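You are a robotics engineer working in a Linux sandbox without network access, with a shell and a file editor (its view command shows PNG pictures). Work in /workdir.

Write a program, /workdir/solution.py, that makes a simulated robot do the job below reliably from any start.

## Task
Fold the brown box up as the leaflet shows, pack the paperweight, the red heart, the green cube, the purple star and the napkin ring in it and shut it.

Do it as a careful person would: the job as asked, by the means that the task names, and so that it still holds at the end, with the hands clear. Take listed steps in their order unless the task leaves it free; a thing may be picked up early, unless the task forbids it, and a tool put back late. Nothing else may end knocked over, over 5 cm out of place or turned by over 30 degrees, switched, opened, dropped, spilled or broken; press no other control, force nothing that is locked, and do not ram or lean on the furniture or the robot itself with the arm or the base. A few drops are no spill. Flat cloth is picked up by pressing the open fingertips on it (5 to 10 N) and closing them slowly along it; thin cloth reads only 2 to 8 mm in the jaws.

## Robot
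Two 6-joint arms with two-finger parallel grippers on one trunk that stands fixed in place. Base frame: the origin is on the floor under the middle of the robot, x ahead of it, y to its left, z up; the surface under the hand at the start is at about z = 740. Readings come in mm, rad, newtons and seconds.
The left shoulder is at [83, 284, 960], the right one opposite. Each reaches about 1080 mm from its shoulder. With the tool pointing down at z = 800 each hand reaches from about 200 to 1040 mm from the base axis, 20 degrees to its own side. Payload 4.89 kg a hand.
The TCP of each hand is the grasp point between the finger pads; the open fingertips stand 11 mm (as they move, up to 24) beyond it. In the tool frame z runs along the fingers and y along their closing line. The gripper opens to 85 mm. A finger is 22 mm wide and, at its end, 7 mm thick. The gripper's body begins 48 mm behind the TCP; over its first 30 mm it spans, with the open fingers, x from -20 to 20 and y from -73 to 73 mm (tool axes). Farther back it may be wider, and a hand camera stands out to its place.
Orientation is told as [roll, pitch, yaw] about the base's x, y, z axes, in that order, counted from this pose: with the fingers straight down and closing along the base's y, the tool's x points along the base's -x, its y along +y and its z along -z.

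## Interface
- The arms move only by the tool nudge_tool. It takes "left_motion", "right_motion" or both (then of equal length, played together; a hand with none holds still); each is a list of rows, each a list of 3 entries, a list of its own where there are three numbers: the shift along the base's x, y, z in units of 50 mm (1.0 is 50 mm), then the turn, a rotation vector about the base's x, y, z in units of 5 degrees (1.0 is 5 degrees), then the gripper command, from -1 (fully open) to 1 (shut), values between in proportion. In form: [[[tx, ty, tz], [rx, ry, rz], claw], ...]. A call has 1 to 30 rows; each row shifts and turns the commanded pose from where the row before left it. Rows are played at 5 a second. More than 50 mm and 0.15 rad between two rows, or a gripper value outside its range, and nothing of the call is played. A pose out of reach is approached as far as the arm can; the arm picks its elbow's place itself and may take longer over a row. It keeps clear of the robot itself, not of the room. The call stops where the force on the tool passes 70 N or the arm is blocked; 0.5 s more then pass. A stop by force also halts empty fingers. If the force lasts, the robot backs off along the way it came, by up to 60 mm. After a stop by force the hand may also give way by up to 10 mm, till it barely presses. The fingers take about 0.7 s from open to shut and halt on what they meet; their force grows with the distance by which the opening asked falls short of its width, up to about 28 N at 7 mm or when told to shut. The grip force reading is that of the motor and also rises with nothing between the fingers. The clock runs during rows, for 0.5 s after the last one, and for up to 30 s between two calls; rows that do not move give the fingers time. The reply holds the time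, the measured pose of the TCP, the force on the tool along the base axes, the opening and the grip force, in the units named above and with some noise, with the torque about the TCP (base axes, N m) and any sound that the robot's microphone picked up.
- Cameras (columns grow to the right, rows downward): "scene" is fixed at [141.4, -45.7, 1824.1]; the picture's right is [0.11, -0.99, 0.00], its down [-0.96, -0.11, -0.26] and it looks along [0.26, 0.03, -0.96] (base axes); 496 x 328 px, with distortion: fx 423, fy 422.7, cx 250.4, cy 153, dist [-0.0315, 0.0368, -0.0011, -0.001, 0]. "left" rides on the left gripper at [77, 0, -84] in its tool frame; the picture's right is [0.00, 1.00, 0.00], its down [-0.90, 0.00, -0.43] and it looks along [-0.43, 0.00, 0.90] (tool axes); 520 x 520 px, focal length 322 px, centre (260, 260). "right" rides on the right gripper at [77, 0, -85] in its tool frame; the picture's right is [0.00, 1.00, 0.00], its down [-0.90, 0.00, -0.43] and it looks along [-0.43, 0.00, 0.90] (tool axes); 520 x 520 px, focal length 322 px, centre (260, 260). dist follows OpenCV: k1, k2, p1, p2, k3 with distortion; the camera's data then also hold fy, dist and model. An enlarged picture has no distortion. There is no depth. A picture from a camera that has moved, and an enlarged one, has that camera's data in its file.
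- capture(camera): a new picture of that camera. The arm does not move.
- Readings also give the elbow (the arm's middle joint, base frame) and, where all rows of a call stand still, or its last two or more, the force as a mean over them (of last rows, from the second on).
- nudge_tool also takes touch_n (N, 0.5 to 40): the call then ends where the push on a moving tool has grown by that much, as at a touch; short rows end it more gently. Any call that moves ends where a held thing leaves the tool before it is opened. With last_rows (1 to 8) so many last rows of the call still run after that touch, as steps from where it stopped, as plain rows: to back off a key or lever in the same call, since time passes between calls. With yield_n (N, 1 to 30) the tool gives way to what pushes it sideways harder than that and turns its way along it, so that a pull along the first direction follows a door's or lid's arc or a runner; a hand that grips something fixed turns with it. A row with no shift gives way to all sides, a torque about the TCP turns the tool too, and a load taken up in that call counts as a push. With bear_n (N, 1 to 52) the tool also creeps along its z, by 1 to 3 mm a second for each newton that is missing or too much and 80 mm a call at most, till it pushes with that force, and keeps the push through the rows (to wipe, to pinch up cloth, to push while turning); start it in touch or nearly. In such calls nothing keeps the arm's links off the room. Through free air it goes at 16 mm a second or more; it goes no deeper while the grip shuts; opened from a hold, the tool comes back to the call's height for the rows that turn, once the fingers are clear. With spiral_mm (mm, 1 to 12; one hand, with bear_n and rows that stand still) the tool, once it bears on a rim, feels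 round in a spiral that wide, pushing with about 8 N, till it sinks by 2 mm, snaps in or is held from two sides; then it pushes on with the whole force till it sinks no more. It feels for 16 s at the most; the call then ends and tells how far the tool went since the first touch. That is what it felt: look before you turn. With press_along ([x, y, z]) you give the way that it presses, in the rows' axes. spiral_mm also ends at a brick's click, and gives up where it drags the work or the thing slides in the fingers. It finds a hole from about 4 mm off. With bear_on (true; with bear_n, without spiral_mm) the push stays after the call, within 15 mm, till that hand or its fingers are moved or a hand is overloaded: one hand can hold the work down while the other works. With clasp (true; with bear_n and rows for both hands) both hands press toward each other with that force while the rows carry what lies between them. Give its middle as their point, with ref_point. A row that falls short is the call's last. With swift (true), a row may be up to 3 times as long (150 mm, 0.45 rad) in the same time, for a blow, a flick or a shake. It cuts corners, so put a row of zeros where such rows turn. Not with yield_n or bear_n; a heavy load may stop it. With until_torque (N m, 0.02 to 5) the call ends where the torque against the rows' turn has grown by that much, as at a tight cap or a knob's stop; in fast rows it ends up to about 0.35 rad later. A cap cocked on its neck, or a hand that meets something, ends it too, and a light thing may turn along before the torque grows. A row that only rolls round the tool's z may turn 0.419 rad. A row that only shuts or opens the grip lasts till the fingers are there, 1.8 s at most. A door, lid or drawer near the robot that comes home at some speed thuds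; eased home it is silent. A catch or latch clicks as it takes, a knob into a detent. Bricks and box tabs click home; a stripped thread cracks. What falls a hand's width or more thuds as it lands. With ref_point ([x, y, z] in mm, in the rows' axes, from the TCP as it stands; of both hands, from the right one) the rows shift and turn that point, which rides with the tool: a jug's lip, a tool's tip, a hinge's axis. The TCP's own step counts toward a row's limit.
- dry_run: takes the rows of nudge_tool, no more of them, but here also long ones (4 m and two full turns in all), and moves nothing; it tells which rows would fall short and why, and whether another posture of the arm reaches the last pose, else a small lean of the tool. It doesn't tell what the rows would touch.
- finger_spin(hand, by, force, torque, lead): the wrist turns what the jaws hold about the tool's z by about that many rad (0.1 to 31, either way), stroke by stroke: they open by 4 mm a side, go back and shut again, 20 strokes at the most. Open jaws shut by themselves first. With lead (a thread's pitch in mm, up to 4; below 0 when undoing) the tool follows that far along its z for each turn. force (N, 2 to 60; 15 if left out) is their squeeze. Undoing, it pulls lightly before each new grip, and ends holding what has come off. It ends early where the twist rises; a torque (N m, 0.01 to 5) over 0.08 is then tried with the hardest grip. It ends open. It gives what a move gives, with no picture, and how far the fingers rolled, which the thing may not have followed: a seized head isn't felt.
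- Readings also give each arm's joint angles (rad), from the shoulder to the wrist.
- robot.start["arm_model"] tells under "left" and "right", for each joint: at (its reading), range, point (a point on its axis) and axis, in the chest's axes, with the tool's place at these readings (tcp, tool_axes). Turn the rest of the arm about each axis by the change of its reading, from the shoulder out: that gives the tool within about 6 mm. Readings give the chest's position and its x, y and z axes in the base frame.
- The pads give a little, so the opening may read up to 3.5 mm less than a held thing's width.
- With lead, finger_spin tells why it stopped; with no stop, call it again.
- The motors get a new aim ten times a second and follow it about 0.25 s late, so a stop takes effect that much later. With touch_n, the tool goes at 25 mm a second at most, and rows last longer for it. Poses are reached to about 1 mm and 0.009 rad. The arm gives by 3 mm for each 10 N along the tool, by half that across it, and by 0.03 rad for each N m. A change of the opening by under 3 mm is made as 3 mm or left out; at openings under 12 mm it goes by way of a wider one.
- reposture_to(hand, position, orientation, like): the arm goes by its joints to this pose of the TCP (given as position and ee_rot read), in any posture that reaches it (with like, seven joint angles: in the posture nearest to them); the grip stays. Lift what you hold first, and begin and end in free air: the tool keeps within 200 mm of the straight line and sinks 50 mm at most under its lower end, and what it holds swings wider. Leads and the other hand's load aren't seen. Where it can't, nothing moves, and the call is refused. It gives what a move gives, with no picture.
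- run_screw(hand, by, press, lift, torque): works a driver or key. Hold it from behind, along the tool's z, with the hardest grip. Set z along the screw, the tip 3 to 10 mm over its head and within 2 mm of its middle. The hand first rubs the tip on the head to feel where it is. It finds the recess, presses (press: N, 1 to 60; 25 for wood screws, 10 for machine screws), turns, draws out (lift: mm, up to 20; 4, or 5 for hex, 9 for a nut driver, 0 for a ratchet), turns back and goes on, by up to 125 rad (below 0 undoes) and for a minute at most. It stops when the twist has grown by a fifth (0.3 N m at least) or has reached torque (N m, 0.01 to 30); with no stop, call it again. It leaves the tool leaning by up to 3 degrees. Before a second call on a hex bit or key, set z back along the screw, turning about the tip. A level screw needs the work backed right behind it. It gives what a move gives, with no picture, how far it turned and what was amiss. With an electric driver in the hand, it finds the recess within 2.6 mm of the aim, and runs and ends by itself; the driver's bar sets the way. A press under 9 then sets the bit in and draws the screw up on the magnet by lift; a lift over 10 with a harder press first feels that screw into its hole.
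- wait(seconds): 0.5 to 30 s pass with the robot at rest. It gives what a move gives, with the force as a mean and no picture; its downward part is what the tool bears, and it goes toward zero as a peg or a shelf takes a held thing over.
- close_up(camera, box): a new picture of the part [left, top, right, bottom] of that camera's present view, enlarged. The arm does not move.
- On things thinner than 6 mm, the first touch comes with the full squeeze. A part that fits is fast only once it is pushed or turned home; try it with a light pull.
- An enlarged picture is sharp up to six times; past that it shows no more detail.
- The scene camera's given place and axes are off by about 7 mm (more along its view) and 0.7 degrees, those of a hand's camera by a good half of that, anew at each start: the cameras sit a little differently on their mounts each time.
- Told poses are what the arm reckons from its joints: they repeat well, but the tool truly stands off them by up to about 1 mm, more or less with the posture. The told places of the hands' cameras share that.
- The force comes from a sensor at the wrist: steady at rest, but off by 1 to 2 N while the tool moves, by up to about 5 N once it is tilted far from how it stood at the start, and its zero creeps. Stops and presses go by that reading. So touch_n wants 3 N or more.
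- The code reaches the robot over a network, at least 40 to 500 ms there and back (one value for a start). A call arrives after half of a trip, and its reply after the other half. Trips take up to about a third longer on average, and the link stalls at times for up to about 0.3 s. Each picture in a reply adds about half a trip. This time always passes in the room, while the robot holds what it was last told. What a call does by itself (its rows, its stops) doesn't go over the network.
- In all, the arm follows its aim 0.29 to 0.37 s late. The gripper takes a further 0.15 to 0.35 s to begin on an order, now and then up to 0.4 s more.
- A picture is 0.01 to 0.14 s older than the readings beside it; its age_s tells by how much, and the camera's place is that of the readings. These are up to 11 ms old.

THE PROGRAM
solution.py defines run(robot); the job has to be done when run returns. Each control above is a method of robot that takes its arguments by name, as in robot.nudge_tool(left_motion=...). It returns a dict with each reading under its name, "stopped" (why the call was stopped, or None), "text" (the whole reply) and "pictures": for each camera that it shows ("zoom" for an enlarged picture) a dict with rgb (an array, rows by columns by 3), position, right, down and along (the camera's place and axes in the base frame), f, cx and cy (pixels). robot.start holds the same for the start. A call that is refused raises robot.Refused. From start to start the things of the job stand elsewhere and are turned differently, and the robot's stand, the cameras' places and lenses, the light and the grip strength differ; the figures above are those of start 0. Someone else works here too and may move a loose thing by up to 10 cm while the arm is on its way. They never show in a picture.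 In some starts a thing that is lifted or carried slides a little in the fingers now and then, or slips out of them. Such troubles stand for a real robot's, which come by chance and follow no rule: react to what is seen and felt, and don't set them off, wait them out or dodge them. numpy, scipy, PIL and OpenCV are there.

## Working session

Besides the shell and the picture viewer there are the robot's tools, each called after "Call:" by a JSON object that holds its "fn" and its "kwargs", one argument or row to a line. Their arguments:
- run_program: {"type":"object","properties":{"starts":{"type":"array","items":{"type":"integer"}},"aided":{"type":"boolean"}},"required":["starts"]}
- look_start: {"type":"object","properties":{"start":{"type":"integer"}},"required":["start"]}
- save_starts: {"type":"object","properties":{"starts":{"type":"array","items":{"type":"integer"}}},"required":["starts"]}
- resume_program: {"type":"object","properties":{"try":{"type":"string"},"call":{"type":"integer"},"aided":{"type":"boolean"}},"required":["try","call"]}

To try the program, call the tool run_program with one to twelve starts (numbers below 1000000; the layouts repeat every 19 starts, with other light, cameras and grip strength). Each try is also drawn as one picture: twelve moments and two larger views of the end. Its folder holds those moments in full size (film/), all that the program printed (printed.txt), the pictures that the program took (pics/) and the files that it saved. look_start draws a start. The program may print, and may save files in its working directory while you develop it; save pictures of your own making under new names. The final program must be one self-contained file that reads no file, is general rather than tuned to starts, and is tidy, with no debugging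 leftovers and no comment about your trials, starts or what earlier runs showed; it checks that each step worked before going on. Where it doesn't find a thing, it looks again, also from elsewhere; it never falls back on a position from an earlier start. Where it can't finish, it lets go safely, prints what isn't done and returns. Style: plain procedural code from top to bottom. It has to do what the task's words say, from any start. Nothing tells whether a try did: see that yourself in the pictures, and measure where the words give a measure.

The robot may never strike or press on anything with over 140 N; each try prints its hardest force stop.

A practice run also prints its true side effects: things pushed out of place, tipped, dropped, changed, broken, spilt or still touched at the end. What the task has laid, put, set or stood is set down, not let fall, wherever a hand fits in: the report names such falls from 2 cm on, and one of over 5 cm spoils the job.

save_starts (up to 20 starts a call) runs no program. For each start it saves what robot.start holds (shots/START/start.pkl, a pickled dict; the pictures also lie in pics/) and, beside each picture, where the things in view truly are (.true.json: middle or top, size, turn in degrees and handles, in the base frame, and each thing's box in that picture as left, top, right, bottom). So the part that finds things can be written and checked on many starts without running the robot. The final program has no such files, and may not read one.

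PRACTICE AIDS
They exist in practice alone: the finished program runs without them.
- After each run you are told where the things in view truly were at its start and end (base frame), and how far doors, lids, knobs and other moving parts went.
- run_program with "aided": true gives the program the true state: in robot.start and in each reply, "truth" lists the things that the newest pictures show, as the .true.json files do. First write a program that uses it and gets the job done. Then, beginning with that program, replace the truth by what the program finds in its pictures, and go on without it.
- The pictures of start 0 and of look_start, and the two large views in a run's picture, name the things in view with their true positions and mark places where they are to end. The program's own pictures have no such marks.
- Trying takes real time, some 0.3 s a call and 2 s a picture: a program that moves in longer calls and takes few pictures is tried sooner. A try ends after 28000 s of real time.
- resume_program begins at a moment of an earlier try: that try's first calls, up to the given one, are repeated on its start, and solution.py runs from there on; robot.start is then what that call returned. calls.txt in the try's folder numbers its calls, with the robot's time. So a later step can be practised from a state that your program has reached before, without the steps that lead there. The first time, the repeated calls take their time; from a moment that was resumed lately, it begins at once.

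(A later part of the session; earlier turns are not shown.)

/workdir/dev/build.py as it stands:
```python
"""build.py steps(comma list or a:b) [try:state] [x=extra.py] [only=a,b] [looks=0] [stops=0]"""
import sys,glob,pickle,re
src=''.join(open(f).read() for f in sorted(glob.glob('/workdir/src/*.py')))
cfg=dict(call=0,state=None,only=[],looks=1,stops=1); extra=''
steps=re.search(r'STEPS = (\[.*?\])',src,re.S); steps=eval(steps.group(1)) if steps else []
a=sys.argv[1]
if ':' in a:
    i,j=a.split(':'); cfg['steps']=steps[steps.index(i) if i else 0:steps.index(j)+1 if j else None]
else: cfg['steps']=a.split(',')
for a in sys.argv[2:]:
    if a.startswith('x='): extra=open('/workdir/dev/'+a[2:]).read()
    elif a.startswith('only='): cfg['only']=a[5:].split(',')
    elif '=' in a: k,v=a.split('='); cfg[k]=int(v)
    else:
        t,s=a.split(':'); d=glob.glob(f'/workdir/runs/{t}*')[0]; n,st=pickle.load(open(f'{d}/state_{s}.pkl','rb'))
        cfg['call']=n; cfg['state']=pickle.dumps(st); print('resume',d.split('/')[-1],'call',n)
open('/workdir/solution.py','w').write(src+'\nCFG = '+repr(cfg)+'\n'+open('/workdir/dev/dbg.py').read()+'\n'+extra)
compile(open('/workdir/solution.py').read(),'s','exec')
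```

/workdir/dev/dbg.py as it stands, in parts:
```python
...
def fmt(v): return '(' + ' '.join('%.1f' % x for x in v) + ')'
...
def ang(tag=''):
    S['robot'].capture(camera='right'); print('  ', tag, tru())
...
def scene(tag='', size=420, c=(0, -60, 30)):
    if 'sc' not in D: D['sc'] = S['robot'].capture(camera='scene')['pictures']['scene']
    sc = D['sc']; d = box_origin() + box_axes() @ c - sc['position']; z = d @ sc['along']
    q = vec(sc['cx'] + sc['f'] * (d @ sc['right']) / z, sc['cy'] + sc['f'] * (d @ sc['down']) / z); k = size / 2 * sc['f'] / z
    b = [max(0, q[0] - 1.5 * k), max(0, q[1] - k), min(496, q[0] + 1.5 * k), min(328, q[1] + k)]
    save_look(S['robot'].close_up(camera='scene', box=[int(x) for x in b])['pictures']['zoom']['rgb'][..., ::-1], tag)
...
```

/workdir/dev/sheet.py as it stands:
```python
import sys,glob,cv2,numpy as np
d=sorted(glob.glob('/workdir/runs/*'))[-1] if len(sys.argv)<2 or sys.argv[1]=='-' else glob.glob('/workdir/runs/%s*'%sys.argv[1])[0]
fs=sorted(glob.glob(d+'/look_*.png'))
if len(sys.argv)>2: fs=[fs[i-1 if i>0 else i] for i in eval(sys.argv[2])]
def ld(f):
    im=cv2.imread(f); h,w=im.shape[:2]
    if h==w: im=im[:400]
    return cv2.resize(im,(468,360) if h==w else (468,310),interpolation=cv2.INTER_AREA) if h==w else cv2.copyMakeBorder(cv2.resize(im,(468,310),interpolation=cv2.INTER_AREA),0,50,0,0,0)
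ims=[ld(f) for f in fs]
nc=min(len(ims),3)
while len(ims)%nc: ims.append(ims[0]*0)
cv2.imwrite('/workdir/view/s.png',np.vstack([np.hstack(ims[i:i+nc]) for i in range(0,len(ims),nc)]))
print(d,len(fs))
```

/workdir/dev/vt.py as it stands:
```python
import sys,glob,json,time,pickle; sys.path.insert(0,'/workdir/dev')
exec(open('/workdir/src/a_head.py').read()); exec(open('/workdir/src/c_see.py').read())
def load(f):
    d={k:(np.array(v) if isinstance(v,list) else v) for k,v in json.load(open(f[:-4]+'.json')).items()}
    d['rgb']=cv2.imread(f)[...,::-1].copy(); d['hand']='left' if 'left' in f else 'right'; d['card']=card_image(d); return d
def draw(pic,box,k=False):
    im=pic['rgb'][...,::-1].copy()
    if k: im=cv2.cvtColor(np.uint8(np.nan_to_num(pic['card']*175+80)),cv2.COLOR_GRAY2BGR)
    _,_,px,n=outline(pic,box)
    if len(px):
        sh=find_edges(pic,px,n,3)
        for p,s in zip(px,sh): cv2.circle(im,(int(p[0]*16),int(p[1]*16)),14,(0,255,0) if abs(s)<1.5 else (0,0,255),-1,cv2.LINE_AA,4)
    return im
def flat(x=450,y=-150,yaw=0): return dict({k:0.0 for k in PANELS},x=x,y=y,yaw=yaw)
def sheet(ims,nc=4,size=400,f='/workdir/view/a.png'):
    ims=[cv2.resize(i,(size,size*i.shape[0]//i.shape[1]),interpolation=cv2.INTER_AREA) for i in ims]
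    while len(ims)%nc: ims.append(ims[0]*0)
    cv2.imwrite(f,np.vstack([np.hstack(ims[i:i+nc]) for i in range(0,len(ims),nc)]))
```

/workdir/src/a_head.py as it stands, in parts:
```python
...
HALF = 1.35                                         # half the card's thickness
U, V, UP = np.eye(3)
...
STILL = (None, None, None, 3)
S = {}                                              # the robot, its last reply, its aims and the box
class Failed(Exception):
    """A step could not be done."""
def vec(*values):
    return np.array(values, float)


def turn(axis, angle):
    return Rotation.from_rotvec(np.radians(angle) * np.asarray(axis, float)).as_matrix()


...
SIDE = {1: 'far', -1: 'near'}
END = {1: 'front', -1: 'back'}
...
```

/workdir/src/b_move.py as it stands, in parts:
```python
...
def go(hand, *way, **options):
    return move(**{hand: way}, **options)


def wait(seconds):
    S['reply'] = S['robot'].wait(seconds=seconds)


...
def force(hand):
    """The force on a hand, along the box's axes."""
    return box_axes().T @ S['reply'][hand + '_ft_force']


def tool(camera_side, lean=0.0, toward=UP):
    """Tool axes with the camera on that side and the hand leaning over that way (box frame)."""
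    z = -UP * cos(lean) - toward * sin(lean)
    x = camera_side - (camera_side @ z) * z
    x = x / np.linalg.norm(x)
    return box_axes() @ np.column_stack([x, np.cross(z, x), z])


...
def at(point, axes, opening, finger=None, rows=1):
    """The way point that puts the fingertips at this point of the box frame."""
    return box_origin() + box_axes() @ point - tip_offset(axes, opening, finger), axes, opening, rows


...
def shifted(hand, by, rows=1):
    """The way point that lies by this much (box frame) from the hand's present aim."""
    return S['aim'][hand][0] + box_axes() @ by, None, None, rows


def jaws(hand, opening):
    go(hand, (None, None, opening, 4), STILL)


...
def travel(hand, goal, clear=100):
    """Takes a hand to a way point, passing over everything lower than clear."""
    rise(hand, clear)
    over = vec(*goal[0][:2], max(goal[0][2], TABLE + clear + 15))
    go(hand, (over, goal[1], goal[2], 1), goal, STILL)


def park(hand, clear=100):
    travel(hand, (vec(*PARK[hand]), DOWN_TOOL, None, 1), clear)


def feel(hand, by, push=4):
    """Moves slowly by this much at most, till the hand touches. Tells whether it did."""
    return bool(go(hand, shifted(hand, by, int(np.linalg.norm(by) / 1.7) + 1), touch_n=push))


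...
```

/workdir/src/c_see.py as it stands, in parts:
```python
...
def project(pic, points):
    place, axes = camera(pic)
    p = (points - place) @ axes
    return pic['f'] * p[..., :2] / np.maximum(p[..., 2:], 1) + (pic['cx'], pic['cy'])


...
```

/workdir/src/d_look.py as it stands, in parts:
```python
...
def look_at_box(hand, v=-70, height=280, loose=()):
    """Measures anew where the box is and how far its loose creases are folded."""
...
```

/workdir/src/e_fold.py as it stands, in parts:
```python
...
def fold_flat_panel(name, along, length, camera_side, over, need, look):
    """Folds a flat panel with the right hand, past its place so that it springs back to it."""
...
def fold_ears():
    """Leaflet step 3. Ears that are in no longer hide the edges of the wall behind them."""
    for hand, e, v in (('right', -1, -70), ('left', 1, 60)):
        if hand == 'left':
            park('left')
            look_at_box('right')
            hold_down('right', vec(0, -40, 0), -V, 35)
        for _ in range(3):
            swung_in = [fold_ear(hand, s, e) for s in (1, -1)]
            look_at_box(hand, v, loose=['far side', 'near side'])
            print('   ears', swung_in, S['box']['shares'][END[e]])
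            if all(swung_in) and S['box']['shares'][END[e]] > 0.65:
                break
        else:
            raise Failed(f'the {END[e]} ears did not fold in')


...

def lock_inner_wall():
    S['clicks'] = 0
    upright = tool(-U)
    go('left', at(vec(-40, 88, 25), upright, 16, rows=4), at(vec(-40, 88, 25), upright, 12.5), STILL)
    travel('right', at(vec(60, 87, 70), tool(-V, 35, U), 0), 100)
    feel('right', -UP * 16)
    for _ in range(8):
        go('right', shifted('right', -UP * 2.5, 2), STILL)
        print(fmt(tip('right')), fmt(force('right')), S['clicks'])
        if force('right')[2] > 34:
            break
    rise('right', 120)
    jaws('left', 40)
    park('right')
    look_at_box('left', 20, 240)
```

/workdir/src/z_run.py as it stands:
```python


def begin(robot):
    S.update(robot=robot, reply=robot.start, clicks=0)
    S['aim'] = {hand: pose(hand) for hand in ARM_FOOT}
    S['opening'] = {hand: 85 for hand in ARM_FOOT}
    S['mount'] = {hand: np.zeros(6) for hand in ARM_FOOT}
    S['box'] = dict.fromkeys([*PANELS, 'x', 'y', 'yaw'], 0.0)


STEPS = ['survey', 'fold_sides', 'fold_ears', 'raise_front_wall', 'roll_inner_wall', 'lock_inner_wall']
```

Call:
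{"fn": "resume_program", "kwargs": {
  "try": "036_start17",
  "call": 138,
  "aided": true
}}

```text
start 17: the program ran to its end; ended at 389 s after 24 calls; force stops 0; side effects: box roll is still touched; picture: runs/037_start17/film.png
truly, at the start (base frame, mm): brown box middle [374.0, -252.0, 741.0], turned -159.0 degrees; paperweight middle [609.0, 160.0, 757.0], turned 75.0 degrees; brown box inside top [375.0, -253.0, 743.0], turned -159.0 degrees; red heart middle [547.0, 98.0, 757.0], turned 86.0 degrees; green cube middle [524.0, 183.0, 762.0], turned 97.0 degrees; purple star middle [459.0, 120.0, 757.0], turned 108.0 degrees; napkin ring middle [439.0, 206.0, 759.0], turned 119.0 degrees; box leaflet middle [706.0, -248.0, 873.0], turned -90.0 degrees; small carrying board middle [514.0, 146.0, 744.0], turned 75.0 degrees; brown box left back ear middle [521.0, -322.0, 741.0], turned to 0.0 degrees (shut 90.0, open 0.0); brown box left lid wing middle [553.0, -436.0, 741.0], turned to 0.0 degrees (shut 90.0, open 0.0); brown box left side middle [480.0, -212.0, 741.0], turned to 0.0 degrees (shut 90.0, open 0.0); teal t-shirt middle [657.0, 418.0, 786.0], its own corners (two of the hem, then the upper outer ends) [[662.0, 446.0, 786.0], [564.0, 408.0, 741.0], [640.0, 445.0, 741.0], [730.0, 299.0, 741.0]], the middle of its top edge [645.0, 390.0, 747.0], 12% lying open; brown box back wall middle [416.0, -363.0, 741.0], turned to -0.0 degrees (shut 90.0, open 0.0); brown box lid middle [455.0, -468.0, 741.0], turned to 0.0 degrees (shut 90.0, open 0.0); brown box left front ear middle [439.0, -102.0, 741.0], turned to -0.0 degrees (shut 90.0, open 0.0)
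truly, at the end (base frame, mm): brown box middle [453.0, -261.0, 742.0], turned -177.0 degrees; paperweight middle [609.0, 160.0, 757.0], turned 75.0 degrees; brown box inside top [453.0, -263.0, 743.0], turned -177.0 degrees; red heart middle [547.0, 98.0, 757.0], turned 86.0 degrees; green cube middle [524.0, 183.0, 762.0], turned 97.0 degrees; napkin ring middle [439.0, 206.0, 759.0], turned 119.0 degrees; brown box right front ear middle [391.0, -176.0, 769.0], turned to 89.6 degrees (shut 90.0, open 0.0); brown box inner wall middle [449.0, -176.0, 769.0], turned to 95.9 degrees (shut 90.0, open 0.0); brown box front wall middle [448.0, -169.0, 768.0], turned to 89.5 degrees (shut 90.0, open 0.0); brown box wall top middle [448.0, -172.0, 795.0], turned to 83.3 degrees (shut 90.0, open 0.0); brown box left front ear middle [506.0, -170.0, 769.0], turned to 89.6 degrees (shut 90.0, open 0.0); brown box left side middle [540.0, -256.0, 768.0], turned to 88.9 degrees (shut 90.0, open 0.0); brown box right side middle [366.0, -265.0, 769.0], turned to 88.9 degrees (shut 90.0, open 0.0); brown box right back ear middle [400.0, -351.0, 769.0], turned to 92.4 degrees (shut 90.0, open 0.0); brown box left back ear middle [515.0, -345.0, 769.0], turned to 92.8 degrees (shut 90.0, open 0.0); box leaflet middle [706.0, -248.0, 873.0], turned -90.0 degrees
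truly, parts that move: brown box left back ear turns from 90 (shut) to 0 (open) degrees: 0 at the start, -10.5 to 158.3 on the way, 92.8 at the end; brown box left lid wing turns from 90 (shut) to 0 (open) degrees: 0 at the start, 0 to 0 on the way, 0 at the end; brown box left side turns from 90 (shut) to 0 (open) degrees: 0 at the start, 0 to 88.9 on the way, 88.9 at the end; brown box back wall turns from 90 (shut) to 0 (open) degrees: -0 at the start, -0.6 to 0.4 on the way, -0.5 at the end; brown box lid turns from 90 (shut) to 0 (open) degrees: 0 at the start, -0.4 to 0.1 on the way, 0.1 at the end; brown box left front ear turns from 90 (shut) to 0 (open) degrees: -0 at the start, -10.5 to 159.6 on the way, 89.6 at the end; brown box front wall turns from 90 (shut) to 0 (open) degrees: 0.1 at the start, 0 to 93.1 on the way, 89.5 at the end; brown box wall top turns from 90 (shut) to 0 (open) degrees: -0 at the start, -0 to 83.3 on the way, 83.3 at the end
== probe #138 t=355
   start true 452 -261 2 t0 FW=90 IW=123 LS=87 RS=87 WT=43
   w16 true 451 -260 2 t0 FW=90 IW=123 LS=88 RS=88 WT=48
   w 12.4 (2.1 -0.8 0.2) true 451 -260 2 t0 FW=90 IW=121 LS=88 RS=88 WT=54
   (60.0 87.4 60.5)(-2.2 2.4 6.4)(0.8 -0.1 0.3) true 452 -261 3 t0 FW=90 IW=120 LS=88 RS=88 WT=56
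   (60.1 87.4 60.1)(-3.4 1.8 12.6)(1.4 -0.1 0.3) true 452 -261 3 t0 FW=90 IW=120 LS=88 RS=88 WT=57
   (60.0 87.2 59.7)(-4.6 1.4 18.0)(1.9 0.2 0.4) true 452 -261 3 t0 FW=90 IW=116 LS=88 RS=88 WT=61
   (60.7 87.0 59.1)(-5.8 1.4 27.0)(1.9 0.1 -0.3) true 452 -261 3 t0 FW=90 IW=108 LS=88 RS=88 WT=70
   w 9.2 (2.3 0.3 0.3) true 453 -261 3 t0 FW=90 IW=108 LS=88 RS=88 WT=72
   #160 heard: click, click
   w 15.1 (-0.2 0.2 0.1) true 453 -261 3 t0 FW=90 IW=96 LS=89 RS=89 WT=83
== end #162 t=388
```

```bash
cd /workdir
python3 - <<'E'
s=open('src/e_fold.py').read()
s=s.replace("            print('   ears', swung_in, S['box']['shares'][END[e]])\n","")
a=s.index('def lock_inner_wall')
s=s[:a]+'''def lock_inner_wall():
    """The right hand presses on the rolled wall while the left one pinches it, till its tabs click."""
    S['clicks'] = 0
    upright = tool(-U)
    go('left', at(vec(-40, 88, 25), upright, 16, rows=4), at(vec(-40, 88, 14), upright, 16, rows=3))
    jaws('left', 0)
    travel('right', at(vec(60, 87.5, 70), tool(-V, 35, U), 0))
    if not feel('right', -UP * 18):
        raise Failed('the top of the front wall was not felt')
    for push, nudge in ((26, 0), (32, 1.5), (38, -3), (44, 3)):
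        go('right', STILL, bear_n=push, bear_on=True, press_along=[0, 0, -1])
        go('left', shifted('left', V * nudge))
        jaws('left', 0)
        jaws('left', 15)
        wait(1)
        if S['clicks'] >= 2:
            break
    park('right')
    jaws('left', 40)
    S['box'].update({f'{side} side': 89 for side in SIDE.values()})
    look_at_box('left', 20, 240, loose=['front'])
    if S['box']['front'] < 80:
        raise Failed('the tabs of the inner wall did not lock')
    S['box']['front'] = 90
    park('left')


def on_front_wall(tilt, opening, out=0):
    """The way point with the jaws over the front wall, when the tray is tilted about its back crease."""
    crease, R = vec(0, -91.5, HALF), turn(U, tilt)
    return at(crease + R @ (vec(0, 88, 18 + out) - crease), tool(-U, tilt, -V), opening)


def swing_tray(*tilts, hold=0):
    """Takes the tray by its front wall, swings it about its back crease through these tilts and lets go."""
    tilt = S['box']['floor']
    travel('right', on_front_wall(tilt, 55, 55), 200)
    go('right', on_front_wall(tilt, 55))
    jaws('right', 0)
    if not 5 < S['reply']['right_width'] < 14:
        jaws('right', 55)
        go('right', on_front_wall(tilt, 55, 55))
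        return False
    for goal in tilts:
        count = int(abs(goal - tilt) / 4) + 2
        go('right', *[on_front_wall(between, 0) for between in np.linspace(tilt, goal, count)[1:]], STILL)
        print('  swing', goal, fmt(force('right')), S['reply']['right_torque'], S['reply']['right_joint angles']); ang(); scene()
        tilt = goal
        if tilt > 80:
            wait(5)
    jaws('right', 60)
    go('right', on_front_wall(tilt, 60, 55))
    S['box']['floor'] = tilt
    return True


def fold_back_wall():
    """Leaflet step 6. The tray is swung up on its back wall, which stays on the table with the lid."""
    for _ in range(3):
        look_at_box('right')
        if swing_tray(92, 45):
            look_at_box('right', -120, 300, loose=['floor'])
            if S['box']['floor'] > 25:
                return
    raise Failed('the back wall did not fold')


def fold_wings_and_flap():
    """Leaflet step 7."""
    def look(loose):
        look_at_box('right', -260, 260, loose)

    park('right', 220)
    travel('left', at(vec(0, -170, 200), tool(-U, 20, V), 0), 220)
    go('left', at(vec(0, -170, 12), tool(-U, 20, V), 0))
    if not feel('left', -UP * 16):
        raise Failed('the lid was not felt')
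    go('left', STILL, bear_n=40, bear_on=True, press_along=[0, 0, -1])
    look(['floor'])
    for side in SIDE.values():
        fold_flat_panel(f'{side} wing', -266 * V, 44.5, -V, 160, 82, look)
    fold_flat_panel('flap', 0 * V, 43.8, -U, 110, 50, look)
    park('left', 220)


def set_tray_down():
    for _ in range(3):
        look_at_box('right', -120, 300, loose=['floor'])
        tilt = S['box']['floor']
        if swing_tray(0):
            S['box']['back'] = tilt - 10
            look_at_box('right', -20, 300, loose=['back', 'lid'])
            return
    raise Failed('the tray could not be set down')
'''
open('src/e_fold.py','w').write(s)
E
sed -i "s/'lock_inner_wall'\]/'lock_inner_wall', 'fold_back_wall', 'fold_wings_and_flap', 'set_tray_down']/" src/z_run.py
python3 dev/build.py lock_inner_wall: 036:lock_inner_wall only=wall,lid stops=0
```

```text
resume 036_start17 call 138
```

Call:
{"fn": "resume_program", "kwargs": {
  "try": "036_start17",
  "call": 138,
  "aided": true
}}

```text
start 17: the program ran to its end; ended at 601 s after 107 calls; force stops 0; side effects: none; picture: runs/038_start17/film.png
truly, at the start (base frame, mm): brown box middle [374.0, -252.0, 741.0], turned -159.0 degrees; paperweight middle [609.0, 160.0, 757.0], turned 75.0 degrees; brown box inside top [375.0, -253.0, 743.0], turned -159.0 degrees; red heart middle [547.0, 98.0, 757.0], turned 86.0 degrees; green cube middle [524.0, 183.0, 762.0], turned 97.0 degrees; purple star middle [459.0, 120.0, 757.0], turned 108.0 degrees; napkin ring middle [439.0, 206.0, 759.0], turned 119.0 degrees; box leaflet middle [706.0, -248.0, 873.0], turned -90.0 degrees; small carrying board middle [514.0, 146.0, 744.0], turned 75.0 degrees; brown box left back ear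 middle [521.0, -322.0, 741.0], turned to 0.0 degrees (shut 90.0, open 0.0); brown box left lid wing middle [553.0, -436.0, 741.0], turned to 0.0 degrees (shut 90.0, open 0.0); brown box left side middle [480.0, -212.0, 741.0], turned to 0.0 degrees (shut 90.0, open 0.0); teal t-shirt middle [657.0, 418.0, 786.0], its own corners (two of the hem, then the upper outer ends) [[662.0, 446.0, 786.0], [564.0, 408.0, 741.0], [640.0, 445.0, 741.0], [730.0, 299.0, 741.0]], the middle of its top edge [645.0, 390.0, 747.0], 12% lying open; brown box back wall middle [416.0, -363.0, 741.0], turned to -0.0 degrees (shut 90.0, open 0.0); brown box lid middle [455.0, -468.0, 741.0], turned to 0.0 degrees (shut 90.0, open 0.0); brown box left front ear middle [439.0, -102.0, 741.0], turned to -0.0 degrees (shut 90.0, open 0.0)
truly, at the end (base frame, mm): brown box middle [453.0, -263.0, 741.0], turned -177.0 degrees; paperweight middle [609.0, 160.0, 757.0], turned 75.0 degrees; brown box inside top [453.0, -265.0, 743.0], turned -177.0 degrees; red heart middle [547.0, 98.0, 757.0], turned 86.0 degrees; green cube middle [524.0, 183.0, 762.0], turned 97.0 degrees; purple star middle [459.0, 120.0, 757.0], turned 108.0 degrees; napkin ring middle [439.0, 206.0, 759.0], turned 119.0 degrees; brown box wall top middle [449.0, -175.0, 795.0], turned to 84.4 degrees (shut 90.0, open 0.0); brown box right lid wing middle [380.0, -468.0, 836.0], turned to 89.4 degrees (shut 90.0, open 0.0); brown box left lid wing middle [544.0, -461.0, 836.0], turned to 91.6 degrees (shut 90.0, open 0.0); brown box right back ear middle [399.0, -354.0, 769.0], turned to 91.0 degrees (shut 90.0, open 0.0); brown box right side middle [366.0, -268.0, 768.0], turned to 89.0 degrees (shut 90.0, open 0.0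); brown box left back ear middle [515.0, -348.0, 769.0], turned to 91.2 degrees (shut 90.0, open 0.0); brown box left side middle [540.0, -259.0, 768.0], turned to 89.0 degrees (shut 90.0, open 0.0); brown box lid middle [463.0, -473.0, 817.0], turned to -1.4 degrees (shut 90.0, open 0.0); brown box inner wall middle [449.0, -179.0, 769.0], turned to 94.8 degrees (shut 90.0, open 0.0)
truly, parts that move: brown box left back ear turns from 90 (shut) to 0 (open) degrees: 0 at the start, 0 to 92.8 on the way, 91.2 at the end; brown box left lid wing turns from 90 (shut) to 0 (open) degrees: 0 at the start, 0 to 156.4 on the way, 91.6 at the end; brown box left side turns from 90 (shut) to 0 (open) degrees: 0 at the start, 0 to 89.2 on the way, 89 at the end; brown box back wall turns from 90 (shut) to 0 (open) degrees: -0 at the start, -0.7 to 90.5 on the way, 33.4 at the end; brown box lid turns from 90 (shut) to 0 (open) degrees: 0 at the start, -1.4 to 0.5 on the way, -1.4 at the end; brown box left front ear turns from 90 (shut) to 0 (open) degrees: -0 at the start, -0 to -0 on the way, -0 at the end; brown box wall top turns from 90 (shut) to 0 (open) degrees: 43 at the start, 43 to 89.9 on the way, 84.4 at the end; brown box inner wall turns from 90 (shut) to 0 (open) degrees: 122.9 at the start, 90.6 to 123.1 on the way, 94.8 at the end
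== lock_inner_wall #138 t=355
   #153 heard: click, click
  look 1 l 450.0 -261.0 2.3 front=89 q 0.93/174 | true 451 -261 2 t0 FW=90 IW=91 WT=89
== fold_back_wall #161 t=406
  look 2 r 450.5 -259.9 2.1 q 0.93/209 | true 451 -261 2 t0 FW=90 IW=91 WT=89
  swing 92 (-2.6 5.0 -0.9) [0.56, 0.05, -0.46] [-0.798, 0.522, 0.0, 1.984, 0.892, 0.827, -1.604]
    true 456 -361 2 t91 BW=90 FW=90 IW=93 WT=88
  swing 45 (-0.3 0.4 -2.2) [0.16, 0.0, 0.0] [-0.358, 0.012, 0.0, 2.36, 2.012, 0.855, -0.531]
    true 453 -289 2 t45 BW=45 FW=90 IW=93 WT=88
  look 5 r 451.0 -262.7 2.4 floor=36 q 0.96/237 | true 452 -281 2 t36 BW=37 FW=90 IW=93 WT=86
== fold_wings_and_flap #178 t=443
  look 6 r 450.5 -264.2 2.4 q 0.87/117 | true 452 -281 2 t37 BW=37
  hook True calls 9 (101.8 -267.4 34.2) (7.8 0.4 4.3)
  look 7 r 451.9 -265.2 1.8 q 0.87/110 | true 454 -282 2 t37 BW=37 LLW=92
  hook True calls 9 (-98.4 -266.9 32.8) (-6.6 -1.2 3.2)
  look 8 r 451.1 -265.9 2.8 q 0.73/94 | true 454 -283 3 t37 BW=36 LLW=92 RLW=90
  hook True calls 9 (0.4 -335.0 31.7) (1.1 -4.8 2.0)
  look 9 r 450.6 -265.6 2.8 q 0.74/100 | true 454 -283 3 t37 BW=36 LLW=92 LF=61 RLW=89
== set_tray_down #232 t=576
  look 10 r 451.6 -263.6 2.6 floor=34 q 0.92/211 | true 453 -280 3 t35 BW=35 FW=90 IW=93 WT=86
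  swing 0 (0.6 -0.3 -0.2) [0.13, 0.1, 0.02] [0.265, 0.33, 0.0, 2.281, 2.62, 1.571, 0.216]
    true 453 -264 3 t1 BW=33 FW=90 IW=95 WT=86
  look 12 r 452.3 -262.8 2.6 back=34 lid=-0 q 0.87/167 | true 453 -263 3 t0 IW=95 LLW=92 RLW=89 WT=84
== end #245 t=600
```

```bash
cd /workdir
python3 dev/sheet.py 038 "[3,4,5,7,8,9,10,11,12]"
```

```text
/workdir/runs/038_start17 9
```

View /workdir/view/s.png

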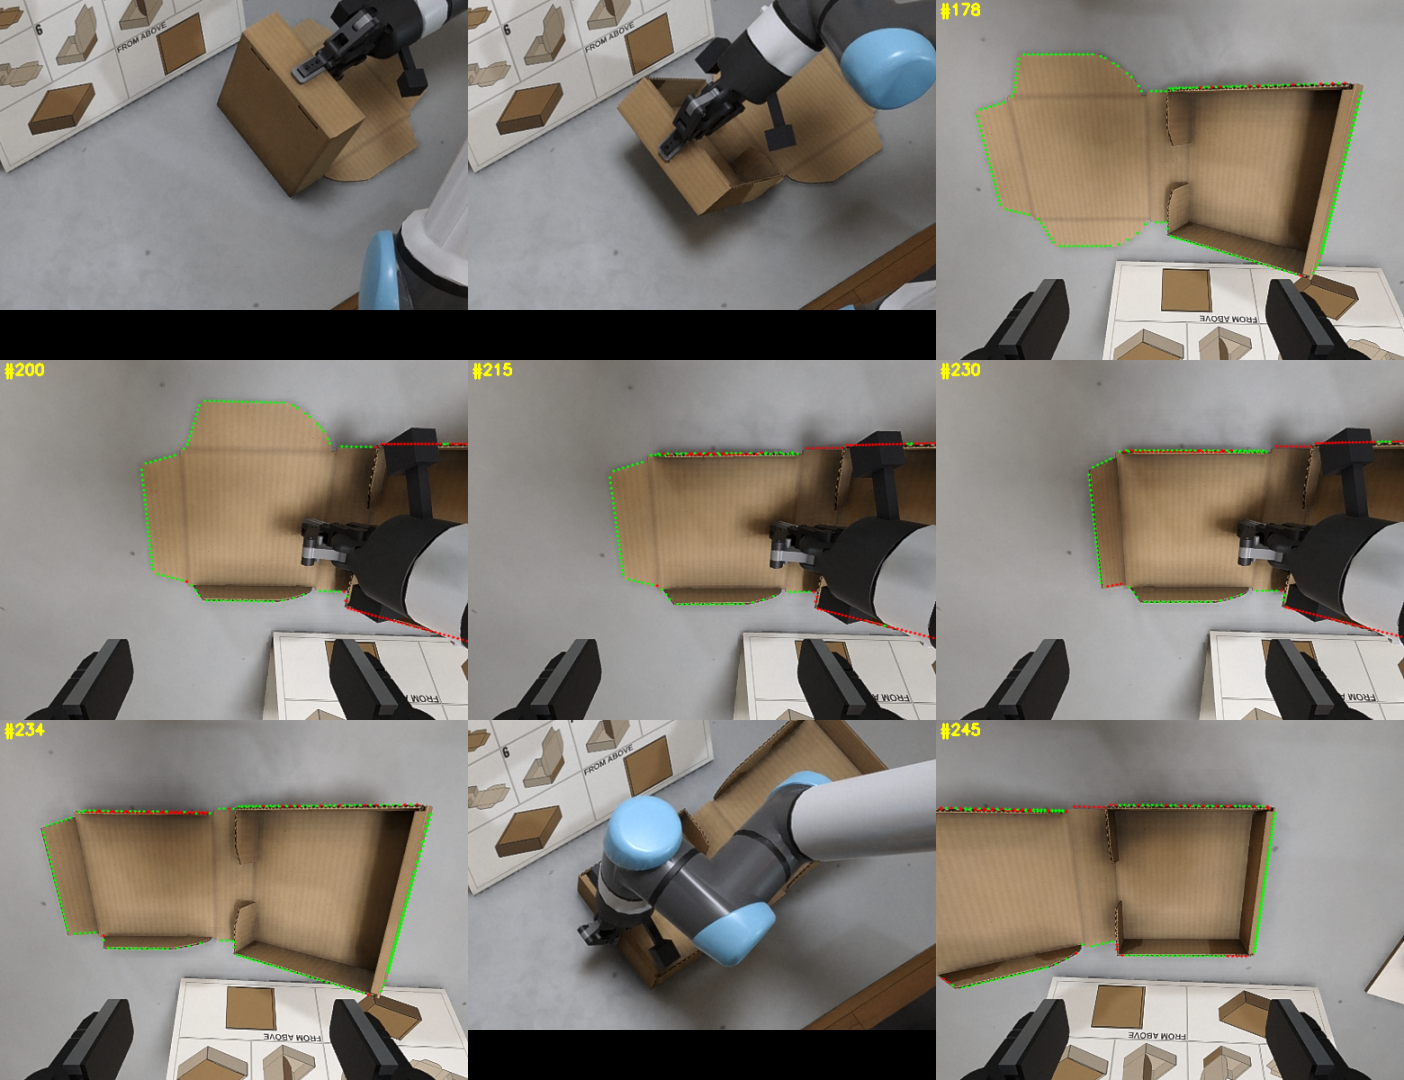

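```bash
cd /workdir && cat > /tmp/t3.py <<'E'
exec(open('/workdir/dev/vt.py').read())
def tones(pic):
    rgb = cv2.GaussianBlur(pic['rgb'].astype(np.float32), (0, 0), 0.7) + 4
    warmth = np.log(rgb[..., 0] / rgb[..., 2]); light = rgb.mean(axis=2); lit = light > 0.3 * np.percentile(light, 70)
    counts = np.histogram(warmth[lit], bins=80, range=(-0.6, 1.4))[0].astype(np.float32)
    counts = cv2.GaussianBlur(counts[None], (0, 0), 1.5)[0]; middles = np.linspace(-0.6, 1.4, 81)[:-1] + 0.0125
    _, t, c = max((counts[i] * counts[j], middles[i], middles[j]) for i in range(80) for j in range(i + 14, min(i + 34, 80)))
    return t,c,np.median(rgb[lit&(abs(warmth-t)<0.08)],0)
for d in ('033_start17','038_start17','029_start15','029_start9'):
    print(d,*['%s%.2f/%.2f/%d'%(f[-5],*tones(load(f))[:2],tones(load(f))[2][1]) for f in sorted(glob.glob(f'/workdir/runs/{d}/pics/*t.png'))[:14]])
names=['paperweight','red heart','green cube','purple star','napkin ring']
rows=[];H={n:[] for n in names}
S['mount']={'left':np.zeros(6),'right':np.zeros(6)}
for i in range(19):
    f=f'/workdir/shots/{i}/pics/000_left.png'; p=load(f); T={t['name']:t for t in json.load(open(f[:-4]+'.true.json'))['things']}
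    t,c,g=tones(p); row=[]
    for n in names:
        im=np.zeros((60,60,3),np.uint8)
        if n in T:
            q=project(p,vec(*T[n]['centre'])); im=cv2.getRectSubPix(p['rgb'],(60,60),(float(q[0]),float(q[1])))
            hsv=cv2.cvtColor(((im[14:46,14:46]+4)/g/3).astype(np.float32),cv2.COLOR_RGB2HSV).reshape(-1,3); m=hsv[:,1]>0.4
            if m.sum()>50: H[n].append('%d/%.1f'%(np.median((hsv[m,0]+0-30)%360+30),np.median(hsv[m,1])))
            if i==0 or T[n]['size']!=sz.get(n): print(i,n,T[n]['size'])
            sz=globals().get('sz',{}); sz[n]=T[n]['size']
        row.append(im[...,::-1])
    rows.append(np.vstack(row))
cv2.imwrite('/workdir/view/a.png',np.hstack(rows))
for n in names: print(n,*H[n])
E
sed -i '1a sz={}' /tmp/t3.py; python3 /tmp/t3.py
```

```text
033_start17 t-0.59/0.01/85 t0.06/0.56/153 t0.01/0.44/148 t0.04/0.46/140 t0.04/0.44/134 t0.01/0.44/161 t0.01/0.44/158 t0.04/0.46/135 t0.01/0.46/167 t0.01/0.46/144 t0.01/0.46/152 t0.01/0.46/153 t0.01/0.49/145 t0.01/0.49/144
038_start17 t0.01/0.41/167 t0.01/0.44/193 t0.16/0.74/139 t0.01/0.49/171 t0.01/0.46/167 t0.04/0.41/162 t0.01/0.44/160 t0.01/0.46/153 t0.01/0.46/164 t0.01/0.46/167 t0.01/0.44/170 t0.01/0.44/167
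029_start15 t-0.59/0.14/69 t0.21/0.69/102 t0.21/0.71/113 t0.14/0.64/114 t0.21/0.71/108 t0.19/0.71/123 t0.19/0.69/120 t0.19/0.69/117 t0.14/0.64/124 t0.14/0.64/127 t0.14/0.64/128 t0.14/0.71/132
029_start9 t-0.04/0.46/128 t-0.04/0.56/133 t-0.01/0.44/131 t-0.04/0.44/120 t-0.04/0.44/126 t-0.04/0.44/144 t-0.04/0.44/127 t-0.04/0.44/132 t-0.04/0.46/147 t-0.04/0.46/139 t-0.06/0.44/147 t-0.06/0.46/153
0 paperweight [49.0, 42.0, 19.0]
0 red heart [48.0, 44.0, 18.0]
0 green cube [28.0, 28.0, 28.0]
0 purple star [51.0, 49.0, 18.0]
0 napkin ring [45.0, 45.0, 22.0]
paperweight 363/0.5 359/0.6 221/0.8 242/0.5 222/0.8 363/0.5 222/0.6 217/0.8 220/0.8 349/0.5 363/0.5 220/0.8 220/0.8 240/0.5 230/0.6 236/0.5 363/0.5
red heart 358/0.9 355/0.8 210/0.7 363/0.5 356/0.7 357/0.7 362/0.5 356/0.7 356/0.7 355/0.7 366/0.5 354/0.8 358/0.8 356/0.7 356/0.7 358/0.9 356/0.6 358/0.8 358/0.9
green cube 363/0.5 140/0.5 364/0.5 141/0.6 295/1.0 117/0.4 140/0.6 141/0.6 99/0.5 365/0.5 180/1.0 360/1.0 357/0.5 119/0.4 119/0.4 364/0.5
purple star 318/0.7 269/0.7 272/0.6 363/0.5 269/0.6 269/0.6 362/0.5 271/0.7 356/0.7 59/1.0 365/0.5 269/0.6 333/0.6 269/0.7 268/0.7 318/0.7 314/0.7 362/0.5 329/0.7
napkin ring 365/0.5 184/0.5 184/0.7 362/0.5 186/0.6 186/0.5 187/0.5 185/0.6 185/0.6 366/0.5 185/0.5 362/0.5 186/0.6 187/0.5 363/0.5 361/0.5 364/0.5 364/0.5
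```

View /workdir/view/a.png

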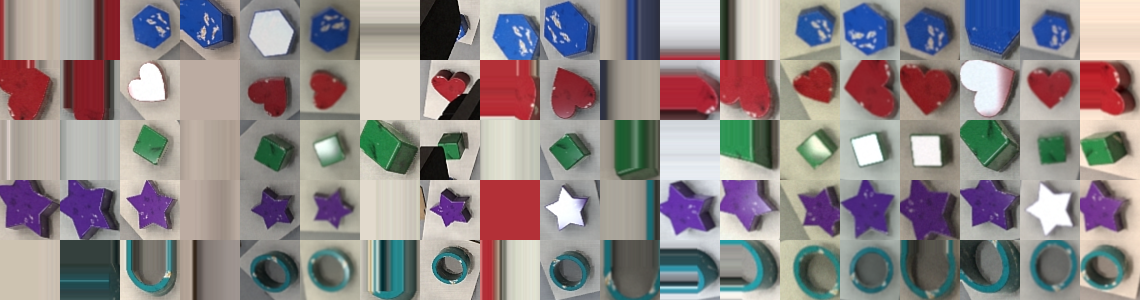

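```bash
cd /workdir; ls; wc -l src/*.py dev/*.py
```

```text
dev
pics
runs
shots
solution.py
src
start0
view
   70 src/a_head.py
  154 src/b_move.py
  168 src/c_see.py
   47 src/d_look.py
  258 src/e_fold.py
   11 src/z_run.py
   18 dev/build.py
   30 dev/close_ok.py
   70 dev/dbg.py
   18 dev/e1.py
   12 dev/e10.py
    8 dev/e2.py
   15 dev/e3.py
   21 dev/e4.py
   16 dev/e5.py
   14 dev/e6.py
   23 dev/e7.py
   30 dev/e8.py
   22 dev/e9.py
   18 dev/grip.py
   38 dev/layouts.py
  214 dev/lib.py
   25 dev/ortho.py
   13 dev/sheet.py
   18 dev/vt.py
   20 dev/world.py
   15 dev/x1.py
 1366 total
```

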